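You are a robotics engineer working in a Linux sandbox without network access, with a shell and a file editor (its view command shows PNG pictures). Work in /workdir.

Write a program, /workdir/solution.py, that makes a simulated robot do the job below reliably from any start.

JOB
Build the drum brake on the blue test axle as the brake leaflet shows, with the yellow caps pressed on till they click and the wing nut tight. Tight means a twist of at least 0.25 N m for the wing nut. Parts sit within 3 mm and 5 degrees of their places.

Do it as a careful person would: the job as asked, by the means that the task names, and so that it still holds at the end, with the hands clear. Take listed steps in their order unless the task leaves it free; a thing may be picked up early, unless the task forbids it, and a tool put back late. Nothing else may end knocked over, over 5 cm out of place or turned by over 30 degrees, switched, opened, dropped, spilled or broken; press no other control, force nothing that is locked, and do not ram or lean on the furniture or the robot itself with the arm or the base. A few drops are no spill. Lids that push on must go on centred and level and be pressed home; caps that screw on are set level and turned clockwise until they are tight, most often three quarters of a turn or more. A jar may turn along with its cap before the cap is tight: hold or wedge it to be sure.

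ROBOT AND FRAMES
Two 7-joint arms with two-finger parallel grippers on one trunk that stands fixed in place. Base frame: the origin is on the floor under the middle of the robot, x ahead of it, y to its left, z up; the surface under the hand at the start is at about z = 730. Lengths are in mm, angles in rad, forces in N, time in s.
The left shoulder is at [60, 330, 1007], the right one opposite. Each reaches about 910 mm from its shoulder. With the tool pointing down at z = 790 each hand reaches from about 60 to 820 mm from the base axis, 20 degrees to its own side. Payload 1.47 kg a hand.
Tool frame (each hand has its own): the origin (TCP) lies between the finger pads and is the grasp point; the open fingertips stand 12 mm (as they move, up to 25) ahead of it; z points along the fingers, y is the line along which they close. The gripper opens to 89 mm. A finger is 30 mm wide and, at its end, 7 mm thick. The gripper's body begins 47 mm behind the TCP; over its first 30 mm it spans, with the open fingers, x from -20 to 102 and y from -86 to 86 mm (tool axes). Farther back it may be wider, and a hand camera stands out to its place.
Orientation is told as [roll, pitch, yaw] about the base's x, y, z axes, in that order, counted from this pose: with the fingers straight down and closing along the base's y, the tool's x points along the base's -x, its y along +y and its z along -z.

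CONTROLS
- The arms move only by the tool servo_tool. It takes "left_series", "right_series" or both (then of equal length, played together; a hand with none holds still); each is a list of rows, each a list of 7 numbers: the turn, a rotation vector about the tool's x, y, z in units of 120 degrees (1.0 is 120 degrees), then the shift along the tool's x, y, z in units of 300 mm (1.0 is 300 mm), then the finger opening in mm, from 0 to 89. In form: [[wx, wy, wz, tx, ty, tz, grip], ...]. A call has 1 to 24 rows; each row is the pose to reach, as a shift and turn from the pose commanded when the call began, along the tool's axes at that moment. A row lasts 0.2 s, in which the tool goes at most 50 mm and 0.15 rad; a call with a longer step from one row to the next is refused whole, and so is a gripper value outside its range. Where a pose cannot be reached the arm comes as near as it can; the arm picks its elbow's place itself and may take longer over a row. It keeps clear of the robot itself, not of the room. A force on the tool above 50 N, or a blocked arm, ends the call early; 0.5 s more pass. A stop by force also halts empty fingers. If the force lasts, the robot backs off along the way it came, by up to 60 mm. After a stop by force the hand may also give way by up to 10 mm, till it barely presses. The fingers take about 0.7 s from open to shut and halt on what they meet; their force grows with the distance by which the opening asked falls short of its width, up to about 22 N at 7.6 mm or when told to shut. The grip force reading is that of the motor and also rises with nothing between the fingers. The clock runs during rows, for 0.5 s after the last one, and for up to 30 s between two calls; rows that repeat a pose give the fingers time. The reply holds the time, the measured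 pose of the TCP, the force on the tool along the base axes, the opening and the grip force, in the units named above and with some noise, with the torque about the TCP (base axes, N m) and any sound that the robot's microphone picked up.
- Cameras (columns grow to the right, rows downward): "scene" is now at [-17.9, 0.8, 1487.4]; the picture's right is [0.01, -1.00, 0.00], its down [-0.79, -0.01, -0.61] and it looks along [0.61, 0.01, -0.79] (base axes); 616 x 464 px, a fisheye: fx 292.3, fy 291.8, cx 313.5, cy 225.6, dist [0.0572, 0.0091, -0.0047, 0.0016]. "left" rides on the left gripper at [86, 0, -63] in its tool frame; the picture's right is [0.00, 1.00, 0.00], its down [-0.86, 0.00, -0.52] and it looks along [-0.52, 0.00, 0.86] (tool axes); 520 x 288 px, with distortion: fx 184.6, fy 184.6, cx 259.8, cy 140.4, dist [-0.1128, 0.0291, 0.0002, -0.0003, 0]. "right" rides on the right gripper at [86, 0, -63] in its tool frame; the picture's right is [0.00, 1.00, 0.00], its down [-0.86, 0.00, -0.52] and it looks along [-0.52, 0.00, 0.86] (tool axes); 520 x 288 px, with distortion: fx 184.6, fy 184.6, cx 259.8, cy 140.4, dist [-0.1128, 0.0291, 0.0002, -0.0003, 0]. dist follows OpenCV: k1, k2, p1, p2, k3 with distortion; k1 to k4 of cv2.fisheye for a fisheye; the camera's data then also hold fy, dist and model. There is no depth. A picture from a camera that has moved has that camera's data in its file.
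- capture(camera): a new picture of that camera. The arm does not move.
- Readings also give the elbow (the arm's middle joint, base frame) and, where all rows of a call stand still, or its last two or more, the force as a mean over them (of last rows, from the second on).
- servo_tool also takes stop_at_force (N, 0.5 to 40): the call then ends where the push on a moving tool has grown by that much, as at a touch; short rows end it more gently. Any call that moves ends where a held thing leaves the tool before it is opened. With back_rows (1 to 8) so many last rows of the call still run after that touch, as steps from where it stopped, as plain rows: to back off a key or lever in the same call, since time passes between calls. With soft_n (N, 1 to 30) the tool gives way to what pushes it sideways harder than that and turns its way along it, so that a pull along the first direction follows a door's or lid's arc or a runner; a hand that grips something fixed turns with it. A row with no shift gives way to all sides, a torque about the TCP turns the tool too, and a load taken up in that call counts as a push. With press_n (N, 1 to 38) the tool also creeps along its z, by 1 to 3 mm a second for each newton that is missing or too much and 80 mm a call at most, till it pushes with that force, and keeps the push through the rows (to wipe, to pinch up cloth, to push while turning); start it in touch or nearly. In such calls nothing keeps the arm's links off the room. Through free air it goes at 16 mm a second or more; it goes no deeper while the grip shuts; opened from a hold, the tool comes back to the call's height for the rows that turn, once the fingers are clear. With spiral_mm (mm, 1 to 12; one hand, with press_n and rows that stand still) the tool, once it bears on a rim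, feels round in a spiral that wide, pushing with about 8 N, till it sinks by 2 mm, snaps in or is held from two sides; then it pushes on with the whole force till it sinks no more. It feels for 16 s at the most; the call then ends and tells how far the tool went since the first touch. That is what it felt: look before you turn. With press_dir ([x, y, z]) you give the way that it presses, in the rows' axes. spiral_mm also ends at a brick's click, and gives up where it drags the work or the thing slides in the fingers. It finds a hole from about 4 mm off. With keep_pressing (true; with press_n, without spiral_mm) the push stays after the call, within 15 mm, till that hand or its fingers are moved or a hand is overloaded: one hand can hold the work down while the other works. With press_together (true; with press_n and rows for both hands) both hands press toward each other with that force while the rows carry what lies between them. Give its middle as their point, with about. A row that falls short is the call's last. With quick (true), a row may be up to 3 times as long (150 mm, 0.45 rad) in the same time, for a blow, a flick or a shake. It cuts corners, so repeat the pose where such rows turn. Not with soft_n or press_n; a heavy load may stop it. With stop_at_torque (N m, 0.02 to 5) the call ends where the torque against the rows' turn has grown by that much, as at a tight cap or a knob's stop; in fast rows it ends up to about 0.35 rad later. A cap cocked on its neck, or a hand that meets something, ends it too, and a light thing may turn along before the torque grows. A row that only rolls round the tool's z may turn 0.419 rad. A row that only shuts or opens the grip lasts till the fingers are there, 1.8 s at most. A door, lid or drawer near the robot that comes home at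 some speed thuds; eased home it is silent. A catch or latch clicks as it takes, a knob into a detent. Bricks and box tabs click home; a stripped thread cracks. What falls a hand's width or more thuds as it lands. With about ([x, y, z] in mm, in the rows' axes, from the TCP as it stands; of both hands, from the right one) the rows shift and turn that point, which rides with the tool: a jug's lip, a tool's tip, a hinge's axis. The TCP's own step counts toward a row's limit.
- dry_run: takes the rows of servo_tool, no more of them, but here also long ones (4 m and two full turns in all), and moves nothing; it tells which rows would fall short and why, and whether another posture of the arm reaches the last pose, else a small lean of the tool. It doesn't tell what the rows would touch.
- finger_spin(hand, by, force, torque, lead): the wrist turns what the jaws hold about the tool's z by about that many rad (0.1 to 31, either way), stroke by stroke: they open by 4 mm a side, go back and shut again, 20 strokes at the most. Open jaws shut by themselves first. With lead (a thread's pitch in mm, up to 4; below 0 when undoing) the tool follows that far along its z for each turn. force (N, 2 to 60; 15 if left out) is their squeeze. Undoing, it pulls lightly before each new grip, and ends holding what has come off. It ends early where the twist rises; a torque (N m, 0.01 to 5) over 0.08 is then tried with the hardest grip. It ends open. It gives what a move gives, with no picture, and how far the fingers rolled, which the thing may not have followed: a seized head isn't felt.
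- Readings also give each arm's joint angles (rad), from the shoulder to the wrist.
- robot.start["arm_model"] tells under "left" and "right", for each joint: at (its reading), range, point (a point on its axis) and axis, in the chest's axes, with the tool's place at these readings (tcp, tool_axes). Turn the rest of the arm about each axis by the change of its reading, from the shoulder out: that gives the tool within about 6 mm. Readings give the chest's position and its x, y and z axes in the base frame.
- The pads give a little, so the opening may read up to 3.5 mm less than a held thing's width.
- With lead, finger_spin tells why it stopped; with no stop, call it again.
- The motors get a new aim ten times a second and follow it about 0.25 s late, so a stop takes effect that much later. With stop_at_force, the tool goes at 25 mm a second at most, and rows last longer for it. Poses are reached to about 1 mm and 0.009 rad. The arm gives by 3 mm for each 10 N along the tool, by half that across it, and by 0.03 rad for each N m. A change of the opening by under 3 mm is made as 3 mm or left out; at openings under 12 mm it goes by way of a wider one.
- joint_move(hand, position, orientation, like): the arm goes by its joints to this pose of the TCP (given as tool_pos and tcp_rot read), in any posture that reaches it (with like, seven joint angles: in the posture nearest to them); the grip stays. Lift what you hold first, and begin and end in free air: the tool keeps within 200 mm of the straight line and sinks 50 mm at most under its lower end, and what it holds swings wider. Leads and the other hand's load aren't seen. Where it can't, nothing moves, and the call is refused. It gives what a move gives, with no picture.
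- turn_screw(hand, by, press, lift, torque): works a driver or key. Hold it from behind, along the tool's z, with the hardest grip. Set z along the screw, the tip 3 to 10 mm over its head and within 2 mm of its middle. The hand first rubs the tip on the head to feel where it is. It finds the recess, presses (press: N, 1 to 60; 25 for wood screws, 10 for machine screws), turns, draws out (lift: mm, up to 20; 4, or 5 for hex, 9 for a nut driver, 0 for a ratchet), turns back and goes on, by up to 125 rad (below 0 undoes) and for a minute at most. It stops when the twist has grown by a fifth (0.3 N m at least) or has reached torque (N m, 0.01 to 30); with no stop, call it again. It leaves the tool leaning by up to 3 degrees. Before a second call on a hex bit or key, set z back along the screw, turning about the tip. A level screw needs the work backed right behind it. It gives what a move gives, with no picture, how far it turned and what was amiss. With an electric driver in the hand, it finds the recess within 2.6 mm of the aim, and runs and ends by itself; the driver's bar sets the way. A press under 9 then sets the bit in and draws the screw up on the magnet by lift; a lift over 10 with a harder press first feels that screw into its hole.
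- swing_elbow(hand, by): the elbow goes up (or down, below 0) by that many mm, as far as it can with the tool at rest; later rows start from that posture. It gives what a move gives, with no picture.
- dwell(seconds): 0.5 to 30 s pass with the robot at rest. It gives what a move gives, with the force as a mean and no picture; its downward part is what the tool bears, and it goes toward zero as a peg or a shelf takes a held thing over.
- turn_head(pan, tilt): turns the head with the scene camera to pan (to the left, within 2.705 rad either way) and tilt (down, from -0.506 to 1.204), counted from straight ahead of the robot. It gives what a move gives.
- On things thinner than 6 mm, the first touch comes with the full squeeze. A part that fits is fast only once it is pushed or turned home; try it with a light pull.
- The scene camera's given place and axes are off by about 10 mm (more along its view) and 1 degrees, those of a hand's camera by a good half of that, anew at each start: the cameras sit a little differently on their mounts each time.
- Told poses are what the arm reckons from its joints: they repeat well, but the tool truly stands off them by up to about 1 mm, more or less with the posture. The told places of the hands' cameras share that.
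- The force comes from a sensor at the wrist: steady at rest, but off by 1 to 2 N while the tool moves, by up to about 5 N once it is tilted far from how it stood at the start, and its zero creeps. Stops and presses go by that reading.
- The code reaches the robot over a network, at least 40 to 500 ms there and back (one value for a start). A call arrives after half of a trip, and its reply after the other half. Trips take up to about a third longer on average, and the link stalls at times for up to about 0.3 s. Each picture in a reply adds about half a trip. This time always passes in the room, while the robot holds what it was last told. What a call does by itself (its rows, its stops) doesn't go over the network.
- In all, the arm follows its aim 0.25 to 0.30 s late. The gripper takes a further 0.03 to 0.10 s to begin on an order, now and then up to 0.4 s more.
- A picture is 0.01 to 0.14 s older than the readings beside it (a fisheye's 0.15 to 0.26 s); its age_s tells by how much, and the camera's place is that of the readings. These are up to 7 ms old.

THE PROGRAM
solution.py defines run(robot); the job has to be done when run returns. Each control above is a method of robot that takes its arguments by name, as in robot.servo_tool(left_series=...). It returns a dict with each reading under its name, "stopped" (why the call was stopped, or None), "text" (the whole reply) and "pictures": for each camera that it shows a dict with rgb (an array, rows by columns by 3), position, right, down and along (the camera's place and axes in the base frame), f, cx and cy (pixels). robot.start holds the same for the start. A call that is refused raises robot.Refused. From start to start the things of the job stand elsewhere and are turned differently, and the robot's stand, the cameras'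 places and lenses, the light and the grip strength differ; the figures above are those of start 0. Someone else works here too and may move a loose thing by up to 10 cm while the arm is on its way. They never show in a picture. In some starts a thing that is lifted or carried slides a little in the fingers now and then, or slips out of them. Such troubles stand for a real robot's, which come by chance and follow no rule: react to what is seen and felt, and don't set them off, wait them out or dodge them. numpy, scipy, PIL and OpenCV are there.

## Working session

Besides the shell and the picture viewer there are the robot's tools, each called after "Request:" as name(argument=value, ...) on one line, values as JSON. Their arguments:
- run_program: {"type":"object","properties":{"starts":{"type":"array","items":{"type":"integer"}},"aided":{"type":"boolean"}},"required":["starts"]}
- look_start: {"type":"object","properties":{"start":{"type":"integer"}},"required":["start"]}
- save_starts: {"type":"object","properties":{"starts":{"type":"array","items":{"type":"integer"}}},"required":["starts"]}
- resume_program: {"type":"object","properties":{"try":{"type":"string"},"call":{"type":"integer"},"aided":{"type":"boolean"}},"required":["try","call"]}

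Start 0 reads:
t: 0.0
left_tool_pos: [373.7, 117.0, 1092.2]
left_tcp_rot: [-0.002, 0.0, 0.002]
left_wrist_force: [0.0, 0.0, 0.0]
left_ft_torque: [0.0, 0.0, 0.0]
left_gripper_width: 88.8
left_finger_force: 0.1
left_joint angles: [0.976, -0.353, -0.307, 2.018, -0.105, 1.461, -2.443]
left_elbow: [42.9, 383.9, 1299.0]
right_tool_pos: [389.8, -249.0, 1102.7]
right_tcp_rot: [0.0, 0.0, 0.002]
right_wrist_force: [0.0, 0.0, 0.0]
right_ft_torque: [0.0, 0.0, 0.0]
right_gripper_width: 88.8
right_finger_force: 0.0
right_joint angles: [1.328, -0.705, -0.716, 2.065, -0.44, 1.641, -2.431]
right_elbow: [54.9, -493.1, 1256.0]
chest position: [-0.0, -0.0, 1007.0]
chest axes: [[1.0, 0.0004, 0.0], [-0.0004, 1.0, 0.0], [0.0, 0.0, 1.0]]
head pan, tilt: [0.009, 0.911]
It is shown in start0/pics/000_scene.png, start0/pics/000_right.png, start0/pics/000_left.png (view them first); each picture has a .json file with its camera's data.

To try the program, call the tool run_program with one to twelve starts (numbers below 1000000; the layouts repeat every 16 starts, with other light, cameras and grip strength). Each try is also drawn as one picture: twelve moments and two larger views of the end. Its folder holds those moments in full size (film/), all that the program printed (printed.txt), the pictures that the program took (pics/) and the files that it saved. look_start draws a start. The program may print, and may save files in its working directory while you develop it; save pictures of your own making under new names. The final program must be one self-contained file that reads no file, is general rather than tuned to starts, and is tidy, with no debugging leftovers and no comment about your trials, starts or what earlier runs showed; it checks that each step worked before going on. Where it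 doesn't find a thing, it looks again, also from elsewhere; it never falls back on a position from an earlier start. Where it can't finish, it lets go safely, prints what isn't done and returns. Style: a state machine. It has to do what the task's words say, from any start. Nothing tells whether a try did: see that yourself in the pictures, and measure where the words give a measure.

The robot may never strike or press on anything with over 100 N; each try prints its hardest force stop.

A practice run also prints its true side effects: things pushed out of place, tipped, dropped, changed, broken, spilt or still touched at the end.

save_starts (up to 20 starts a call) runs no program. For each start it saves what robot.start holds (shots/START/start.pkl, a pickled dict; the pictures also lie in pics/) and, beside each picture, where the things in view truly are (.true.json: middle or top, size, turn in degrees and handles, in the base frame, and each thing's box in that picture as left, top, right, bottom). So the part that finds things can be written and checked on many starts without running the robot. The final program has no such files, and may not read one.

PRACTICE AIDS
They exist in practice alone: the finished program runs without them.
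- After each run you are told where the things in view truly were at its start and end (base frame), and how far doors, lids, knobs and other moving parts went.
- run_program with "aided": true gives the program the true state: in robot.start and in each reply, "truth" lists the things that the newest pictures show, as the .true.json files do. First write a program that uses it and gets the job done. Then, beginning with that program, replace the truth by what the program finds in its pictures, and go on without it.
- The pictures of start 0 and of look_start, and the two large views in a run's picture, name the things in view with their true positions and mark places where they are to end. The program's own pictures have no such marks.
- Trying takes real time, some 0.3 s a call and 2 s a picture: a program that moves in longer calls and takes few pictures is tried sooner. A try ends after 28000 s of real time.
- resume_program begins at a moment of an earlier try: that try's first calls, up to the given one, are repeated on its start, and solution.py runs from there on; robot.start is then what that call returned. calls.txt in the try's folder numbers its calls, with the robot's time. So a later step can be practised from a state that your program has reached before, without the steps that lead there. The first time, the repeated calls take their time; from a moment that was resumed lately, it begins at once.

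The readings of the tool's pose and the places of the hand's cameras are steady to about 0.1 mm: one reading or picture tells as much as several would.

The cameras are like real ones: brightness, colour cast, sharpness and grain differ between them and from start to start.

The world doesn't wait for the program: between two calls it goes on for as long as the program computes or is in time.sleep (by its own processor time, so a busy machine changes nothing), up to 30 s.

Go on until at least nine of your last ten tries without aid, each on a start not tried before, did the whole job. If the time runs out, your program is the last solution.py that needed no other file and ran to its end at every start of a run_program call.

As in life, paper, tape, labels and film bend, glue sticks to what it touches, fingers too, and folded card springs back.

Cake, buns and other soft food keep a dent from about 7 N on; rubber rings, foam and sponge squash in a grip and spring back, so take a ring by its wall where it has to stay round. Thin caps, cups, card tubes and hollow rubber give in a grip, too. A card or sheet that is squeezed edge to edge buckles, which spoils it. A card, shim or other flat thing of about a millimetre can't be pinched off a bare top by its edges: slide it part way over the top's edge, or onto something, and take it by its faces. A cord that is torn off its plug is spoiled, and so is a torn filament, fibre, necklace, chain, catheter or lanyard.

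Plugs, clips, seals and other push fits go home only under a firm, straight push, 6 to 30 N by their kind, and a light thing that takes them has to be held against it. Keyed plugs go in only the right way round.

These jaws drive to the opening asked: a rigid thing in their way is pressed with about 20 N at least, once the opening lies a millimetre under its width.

```bash
cd /workdir; ls -laR . | head -50; cat start0/pics/*.json; nproc; free -g; python3 -c "import cv2, scipy, numpy; print(cv2.__version__, scipy.__version__, numpy.__version__)"
```

```text
.:
total 16
drwxr-xr-x  4 agent agent 4096 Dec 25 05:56 .
drwxr-xr-x 22 root  root  4096 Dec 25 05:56 ..
drwxr-xr-x  2 agent agent 4096 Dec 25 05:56 pics
drwxr-xr-x  3 agent agent 4096 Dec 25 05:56 start0

./pics:
total 8
drwxr-xr-x 2 agent agent 4096 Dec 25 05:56 .
drwxr-xr-x 4 agent agent 4096 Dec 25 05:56 ..

./start0:
total 12
drwxr-xr-x 3 agent agent 4096 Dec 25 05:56 .
drwxr-xr-x 4 agent agent 4096 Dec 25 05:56 ..
drwxr-xr-x 2 agent agent 4096 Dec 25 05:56 pics

./start0/pics:
total 844
drwxr-xr-x 2 agent agent   4096 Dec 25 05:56 .
drwxr-xr-x 3 agent agent   4096 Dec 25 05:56 ..
-rw-r--r-- 1 agent agent    273 Jan  1  1970 000_left.json
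-rw-r--r-- 1 agent agent 214360 Jan  1  1970 000_left.png
-rw-r--r-- 1 agent agent    273 Jan  1  1970 000_right.json
-rw-r--r-- 1 agent agent 235333 Jan  1  1970 000_right.png
-rw-r--r-- 1 agent agent    266 Jan  1  1970 000_scene.json
-rw-r--r-- 1 agent agent 387175 Jan  1  1970 000_scene.png
{"position": [287.3, 116.5, 1154.3], "right": [-0.0025, 1.0, -0.0018], "down": [0.8556, 0.0031, 0.5177], "along": [0.5177, -0.0003, -0.8556], "f": 184.6, "cx": 259.8, "cy": 140.4, "fy": 184.6, "dist": [-0.1128, 0.0291, 0.0002, -0.0003, 0], "model": "radial", "age_s": 0.02}{"position": [303.3, -249.5, 1165.7], "right": [-0.0021, 1.0, 0.0005], "down": [0.8557, 0.0016, 0.5175], "along": [0.5175, 0.0015, -0.8557], "f": 184.6, "cx": 259.8, "cy": 140.4, "fy": 184.6, "dist": [-0.1128, 0.0291, 0.0002, -0.0003, 0], "model": "radial", "age_s": 0.018}{"position": [-17.9, 0.8, 1487.4], "right": [0.0098, -1.0, 0.0], "down": [-0.7899, -0.0077, -0.6132], "along": [0.6132, 0.006, -0.7899], "f": 292.3, "cx": 313.5, "cy": 225.6, "fy": 291.8, "dist": [0.0572, 0.0091, -0.0047, 0.0016], "model": "fisheye", "age_s": 0.179}2
               total        used        free      shared  buff/cache   available
Mem:               3           0           3           0           0           3
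Swap:              0           0           0
4.12.0 1.16.1 2.3.5
```

View /workdir/start0/pics/000_scene.png

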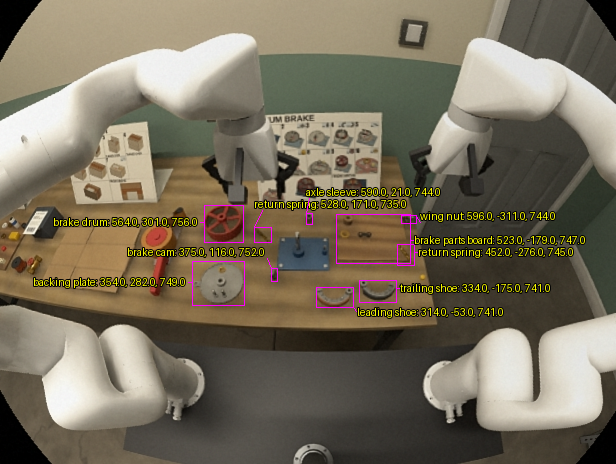

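View /workdir/start0/pics/000_left.png

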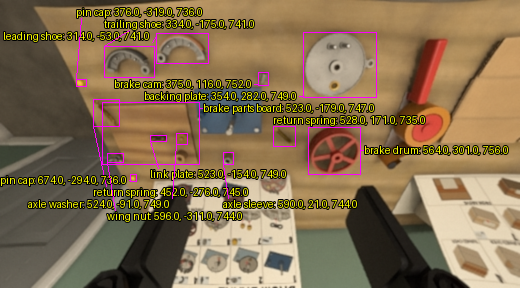

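View /workdir/start0/pics/000_right.png

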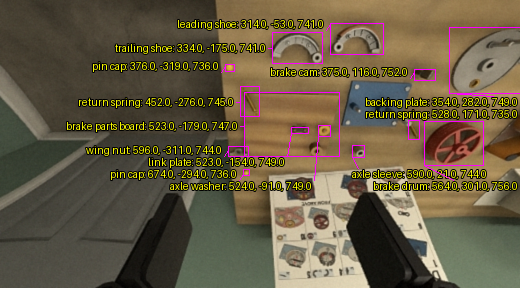

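Request:
save_starts(starts=[0,1,2,3,4,5,6,7,8,9,10,11,12,13,14,15])

```text
shots/0: start.pkl, pics/000_scene.true.json, pics/000_right.true.json, pics/000_left.true.json
shots/1: start.pkl, pics/000_scene.true.json, pics/000_right.true.json, pics/000_left.true.json
shots/2: start.pkl, pics/000_scene.true.json, pics/000_right.true.json, pics/000_left.true.json
shots/3: start.pkl, pics/000_scene.true.json, pics/000_right.true.json, pics/000_left.true.json
shots/4: start.pkl, pics/000_scene.true.json, pics/000_right.true.json, pics/000_left.true.json
shots/5: start.pkl, pics/000_scene.true.json, pics/000_right.true.json, pics/000_left.true.json
shots/6: start.pkl, pics/000_scene.true.json, pics/000_right.true.json, pics/000_left.true.json
shots/7: start.pkl, pics/000_scene.true.json, pics/000_right.true.json, pics/000_left.true.json
shots/8: start.pkl, pics/000_scene.true.json, pics/000_right.true.json, pics/000_left.true.json
shots/9: start.pkl, pics/000_scene.true.json, pics/000_right.true.json, pics/000_left.true.json
shots/10: start.pkl, pics/000_scene.true.json, pics/000_right.true.json, pics/000_left.true.json
shots/11: start.pkl, pics/000_scene.true.json, pics/000_right.true.json, pics/000_left.true.json
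shots/12: start.pkl, pics/000_scene.true.json, pics/000_right.true.json, pics/000_left.true.json
shots/13: start.pkl, pics/000_scene.true.json, pics/000_right.true.json, pics/000_left.true.json
shots/14: start.pkl, pics/000_scene.true.json, pics/000_right.true.json, pics/000_left.true.json
shots/15: start.pkl, pics/000_scene.true.json, pics/000_right.true.json, pics/000_left.true.json
```

Request:
look_start(start=1)

```text
t: 0.0
left_tool_pos: [367.1, 136.9, 1109.7]
left_tcp_rot: [0.0, 0.0, 0.002]
left_wrist_force: [0.0, 0.0, 0.0]
left_ft_torque: [0.0, 0.0, 0.0]
left_gripper_width: 89.0
left_finger_force: 0.0
left_joint angles: [1.056, -0.415, -0.379, 2.004, -0.15, 1.527, -2.428]
left_elbow: [40.2, 404.0, 1295.2]
right_tool_pos: [440.2, -258.7, 1077.4]
right_tcp_rot: [0.0, -0.002, -0.002]
right_wrist_force: [0.0, 0.0, 0.0]
right_ft_torque: [0.0, 0.0, 0.0]
right_gripper_width: 89.0
right_finger_force: 0.1
right_joint angles: [1.618, -0.784, -0.963, 1.997, -0.621, 1.644, -2.372]
right_elbow: [111.9, -513.0, 1236.0]
chest position: [0.1, -0.1, 1006.9]
chest axes: [[1.0, 0.0004, 0.0], [-0.0004, 1.0, 0.0], [0.0, 0.0, 1.0]]
head pan, tilt: [-0.19, 1.056]
pictures: runs/002_start1/pics/000_scene.png, runs/002_start1/pics/000_right.png, runs/002_start1/pics/000_left.png
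```

```bash
cd /workdir; ls -R shots/0 runs; python3 - <<'E'
import pickle, json
s=pickle.load(open('shots/0/start.pkl','rb'))
for k,v in s.items():
    if k=='pictures':
        for c,p in v.items():
            print(c,{a:(b.shape if a=='rgb' else b) for a,b in p.items()})
    else: print(k,':',v)
E
cat shots/0/pics/000_scene.true.json; echo; cat shots/0/pics/000_left.true.json
```

```text
runs:
002_start1

runs/002_start1:
pics

runs/002_start1/pics:
000_left.json
000_left.png
000_right.json
000_right.png
000_scene.json
000_scene.png

shots/0:
pics
start.pkl

shots/0/pics:
000_left.json
000_left.png
000_left.true.json
000_right.json
000_right.png
000_right.true.json
000_scene.json
000_scene.png
000_scene.true.json
stopped : None
text : t: 0.0
left_tool_pos: [373.7, 117.0, 1092.2]
left_tcp_rot: [-0.002, 0.0, 0.002]
left_wrist_force: [0.0, 0.0, 0.0]
left_ft_torque: [0.0, 0.0, 0.0]
left_gripper_width: 88.8
left_finger_force: 0.1
left_joint angles: [0.976, -0.353, -0.307, 2.018, -0.105, 1.461, -2.443]
left_elbow: [42.9, 383.9, 1299.0]
right_tool_pos: [389.8, -249.0, 1102.7]
right_tcp_rot: [0.0, 0.0, 0.002]
right_wrist_force: [0.0, 0.0, 0.0]
right_ft_torque: [0.0, 0.0, 0.0]
right_gripper_width: 88.8
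right_finger_force: 0.0
right_joint angles: [1.328, -0.705, -0.716, 2.065, -0.44, 1.641, -2.431]
right_elbow: [54.9, -493.1, 1256.0]
chest position: [-0.0, -0.0, 1007.0]
chest axes: [[1.0, 0.0004, 0.0], [-0.0004, 1.0, 0.0], [0.0, 0.0, 1.0]]
head pan, tilt: [0.009, 0.911]
t : 0.0
left_tool_pos : [373.7, 117.0, 1092.2]
left_tcp_rot : [-0.002, 0.0, 0.002]
left_wrist_force : [0.0, 0.0, 0.0]
left_ft_torque : [0.0, 0.0, 0.0]
left_gripper_width : 88.8
left_finger_force : 0.1
left_joint angles : [0.976, -0.353, -0.307, 2.018, -0.105, 1.461, -2.443]
left_elbow : [42.9, 383.9, 1299.0]
right_tool_pos : [389.8, -249.0, 1102.7]
right_tcp_rot : [0.0, 0.0, 0.002]
right_wrist_force : [0.0, 0.0, 0.0]
right_ft_torque : [0.0, 0.0, 0.0]
right_gripper_width : 88.8
right_finger_force : 0.0
right_joint angles : [1.328, -0.705, -0.716, 2.065, -0.44, 1.641, -2.431]
right_elbow : [54.9, -493.1, 1256.0]
chest position : [-0.0, -0.0, 1007.0]
chest axes : [[1.0, 0.0004, 0.0], [-0.0004, 1.0, 0.0], [0.0, 0.0, 1.0]]
head pan, tilt : [0.009, 0.911]
scene {'position': array([-1.7900e+01,  8.0000e-01,  1.4874e+03]), 'right': array([ 0.0098, -1.    ,  0.    ]), 'down': array([-0.7899, -0.0077, -0.6132]), 'along': array([ 0.6132,  0.006 , -0.7899]), 'f': 292.3, 'cx': 313.5, 'cy': 225.6, 'fy': 291.8, 'dist': array([ 0.0572,  0.0091, -0.0047,  0.0016]), 'model': 'fisheye', 'age_s': 0.179, 'rgb': (464, 616, 3)}
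right {'position': array([ 303.3, -249.5, 1165.7]), 'right': array([-2.1e-03,  1.0e+00,  5.0e-04]), 'down': array([0.8557, 0.0016, 0.5175]), 'along': array([ 0.5175,  0.0015, -0.8557]), 'f': 184.6, 'cx': 259.8, 'cy': 140.4, 'fy': 184.6, 'dist': array([-0.1128,  0.0291,  0.0002, -0.0003,  0.    ]), 'model': 'radial', 'age_s': 0.018, 'rgb': (288, 520, 3)}
left {'position': array([ 287.3,  116.5, 1154.3]), 'right': array([-0.0025,  1.    , -0.0018]), 'down': array([0.8556, 0.0031, 0.5177]), 'along': array([ 5.177e-01, -3.000e-04, -8.556e-01]), 'f': 184.6, 'cx': 259.8, 'cy': 140.4, 'fy': 184.6, 'dist': array([-0.1128,  0.0291,  0.0002, -0.0003,  0.    ]), 'model': 'radial', 'age_s': 0.02, 'rgb': (288, 520, 3)}
arm_model : {'left': {'at': [0.97581, -0.35308, -0.30788, 2.01743, -0.10437, 1.46102, -2.44329], 'range': [[-3.05433, 3.05433], [-2.02458, 2.05949], [-3.05433, 3.05433], [-0.05236, 3.15905], [-3.05433, 3.05433], [-1.65806, 3.10669], [-3.05433, 3.05433]], 'point': [[60.0, 330.0, 0.0], [60.0, 330.0, 0.0], [3.2, 413.9, 274.9], [42.7, 384.0, 292.2], [315.3, 166.2, 331.8], [315.3, 166.2, 331.8], [373.6, 117.2, 235.0]], 'axis': [[0.0, 0.0, -1.0], [0.8282, 0.5604, 0.0], [0.1938, -0.2864, -0.9383], [0.6299, 0.7696, -0.1048], [-0.7621, 0.6384, 0.108], [0.6421, 0.7666, -0.0012], [-0.0004, 0.002, 1.0]], 'slides': [False, False, False, False, False, False, False], 'tcp': [373.7, 116.9, 85.2], 'tool_axes': [[-1.0, -0.0012, -0.0004], [-0.0012, 1.0, -0.002], [0.0004, -0.002, -1.0]]}, 'right': {'at': [1.3282, -0.70511, -0.71611, 2.06472, -0.4407, 1.64009, -2.43212], 'range': [[-3.05433, 3.05433], [-2.02458, 2.05949], [-3.05433, 3.05433], [-0.05236, 3.15905], [-3.05433, 3.05433], [-1.65806, 3.10669], [-3.05433, 3.05433]], 'point': [[60.0, -330.0, 0.0], [60.0, -330.0, 0.0], [14.4, -514.4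, 223.1], [55.1, -493.4, 248.8], [332.0, -298.8, 342.5], [332.0, -298.8, 342.5], [389.6, -249.3, 245.5]], 'axis': [[0.0, 0.0, 1.0], [-0.9707, 0.2402, 0.0], [-0.1557, -0.6292, 0.7615], [-0.6122, 0.6665, 0.4255], [0.7564, 0.6504, 0.0695], [-0.652, 0.7582, 0.0001], [0.0001, 0.0002, -1.0]], 'slides': [False, False, False, False, False, False, False], 'tcp': [389.7, -249.2, 95.7], 'tool_axes': [[-1.0, -0.0007, -0.0001], [-0.0007, 1.0, 0.0002], [0.0001, 0.0002, -1.0]]}}
{"time_s": 0.0, "things": [{"name": "backing plate", "centre": [354.0, 282.0, 749.0], "size": [154.0, 131.0, 38.0], "yaw": 97.0, "tilt": 0, "foot_top_z": [730.0, 768.0], "box": [192, 261, 244, 305]}, {"name": "brake cam", "centre": [375.0, 116.0, 752.0], "size": [20.0, 20.0, 44.0], "yaw": 75.0, "tilt": 0, "foot_top_z": [730.0, 774.0], "box": [271, 268, 277, 281]}, {"name": "leading shoe", "centre": [314.0, -53.0, 741.0], "size": [52.0, 102.0, 22.0], "yaw": -180.0, "tilt": 0, "foot_top_z": [730.0, 752.0], "box": [316, 287, 353, 307]}, {"name": "trailing shoe", "centre": [334.0, -175.0, 741.0], "size": [52.0, 102.0, 22.0], "yaw": -5.0, "tilt": 0, "foot_top_z": [730.0, 752.0], "box": [359, 280, 396, 302]}, {"name": "return spring", "centre": [528.0, 171.0, 735.0], "size": [79.0, 11.0, 10.0], "yaw": 45.0, "tilt": 0, "foot_top_z": [730.0, 740.0], "box": [254, 227, 271, 242]}, {"name": "return spring", "centre": [452.0, -276.0, 745.0], "size": [79.0, 11.0, 10.0], "yaw": -153.0, "tilt": 0, "foot_top_z": [740.0, 750.0], "box": [397, 244, 414, 265]}, {"name": "link plate", "centre": [523.0, -154.0, 749.0], "size": [43.0, 17.0, 3.0], "yaw": -91.0, "tilt": 0, "foot_top_z": [748.0, 751.0]}, {"name": "axle sleeve", "centre": [590.0, 21.0, 744.0], "size": [22.0, 22.0, 28.0], "yaw": 95.0, "tilt": 0, "foot_top_z": [730.0, 758.0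], "box": [306, 213, 312, 224]}, {"name": "brake drum", "centre": [564.0, 301.0, 756.0], "size": [125.0, 125.0, 52.0], "yaw": -96.0, "tilt": 0, "foot_top_z": [730.0, 782.0], "box": [204, 205, 243, 242]}, {"name": "axle washer", "centre": [524.0, -91.0, 749.0], "size": [30.0, 30.0, 2.0], "yaw": -91.0, "tilt": 0, "foot_top_z": [748.0, 750.0]}, {"name": "pin cap", "centre": [674.0, -294.0, 736.0], "size": [15.0, 15.0, 12.0], "yaw": -129.0, "tilt": 0, "foot_top_z": [730.0, 742.0]}, {"name": "pin cap", "centre": [376.0, -319.0, 736.0], "size": [15.0, 15.0, 12.0], "yaw": 67.0, "tilt": 0, "foot_top_z": [730.0, 742.0]}, {"name": "wing nut", "centre": [596.0, -311.0, 744.0], "size": [50.0, 23.0, 25.0], "yaw": 92.0, "tilt": 6, "foot_top_z": [728.0, 759.0], "box": [401, 215, 416, 223]}, {"name": "brake parts board", "centre": [523.0, -179.0, 747.0], "size": [224.0, 176.0, 34.0], "yaw": -91.0, "tilt": 0, "foot_top_z": [730.0, 764.0], "box": [336, 214, 410, 263]}]}
{"time_s": 0.0, "things": [{"name": "backing plate", "centre": [354.0, 282.0, 749.0], "size": [154.0, 131.0, 38.0], "yaw": 97.0, "tilt": 0, "foot_top_z": [730.0, 768.0], "box": [303, 32, 376, 97]}, {"name": "brake cam", "centre": [375.0, 116.0, 752.0], "size": [20.0, 20.0, 44.0], "yaw": 75.0, "tilt": 0, "foot_top_z": [730.0, 774.0], "box": [258, 72, 268, 85]}, {"name": "leading shoe", "centre": [314.0, -53.0, 741.0], "size": [52.0, 102.0, 22.0], "yaw": -180.0, "tilt": 0, "foot_top_z": [730.0, 752.0], "box": [156, 33, 208, 63]}, {"name": "trailing shoe", "centre": [334.0, -175.0, 741.0], "size": [52.0, 102.0, 22.0], "yaw": -5.0, "tilt": 0, "foot_top_z": [730.0, 752.0], "box": [104, 46, 154, 77]}, {"name": "return spring", "centre": [528.0, 171.0, 735.0], "size": [79.0, 11.0, 10.0], "yaw": 45.0, "tilt": 0, "foot_top_z": [730.0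, 740.0], "box": [273, 126, 295, 146]}, {"name": "return spring", "centre": [452.0, -276.0, 745.0], "size": [79.0, 11.0, 10.0], "yaw": -153.0, "tilt": 0, "foot_top_z": [740.0, 750.0], "box": [93, 99, 119, 126]}, {"name": "link plate", "centre": [523.0, -154.0, 749.0], "size": [43.0, 17.0, 3.0], "yaw": -91.0, "tilt": 0, "foot_top_z": [748.0, 751.0], "box": [150, 135, 166, 141]}, {"name": "axle sleeve", "centre": [590.0, 21.0, 744.0], "size": [22.0, 22.0, 28.0], "yaw": 95.0, "tilt": 0, "foot_top_z": [730.0, 758.0], "box": [223, 152, 233, 164]}, {"name": "brake drum", "centre": [564.0, 301.0, 756.0], "size": [125.0, 125.0, 52.0], "yaw": -96.0, "tilt": 0, "foot_top_z": [730.0, 782.0], "box": [308, 127, 360, 174]}, {"name": "axle washer", "centre": [524.0, -91.0, 749.0], "size": [30.0, 30.0, 2.0], "yaw": -91.0, "tilt": 0, "foot_top_z": [748.0, 750.0], "box": [176, 133, 187, 144]}, {"name": "pin cap", "centre": [674.0, -294.0, 736.0], "size": [15.0, 15.0, 12.0], "yaw": -129.0, "tilt": 0, "foot_top_z": [730.0, 742.0], "box": [130, 174, 136, 181]}, {"name": "pin cap", "centre": [376.0, -319.0, 736.0], "size": [15.0, 15.0, 12.0], "yaw": 67.0, "tilt": 0, "foot_top_z": [730.0, 742.0], "box": [76, 79, 86, 86]}, {"name": "wing nut", "centre": [596.0, -311.0, 744.0], "size": [50.0, 23.0, 25.0], "yaw": 92.0, "tilt": 6, "foot_top_z": [728.0, 759.0], "box": [107, 153, 123, 162]}, {"name": "brake parts board", "centre": [523.0, -179.0, 747.0], "size": [224.0, 176.0, 34.0], "yaw": -91.0, "tilt": 0, "foot_top_z": [730.0, 764.0], "box": [102, 102, 199, 164]}]}
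```

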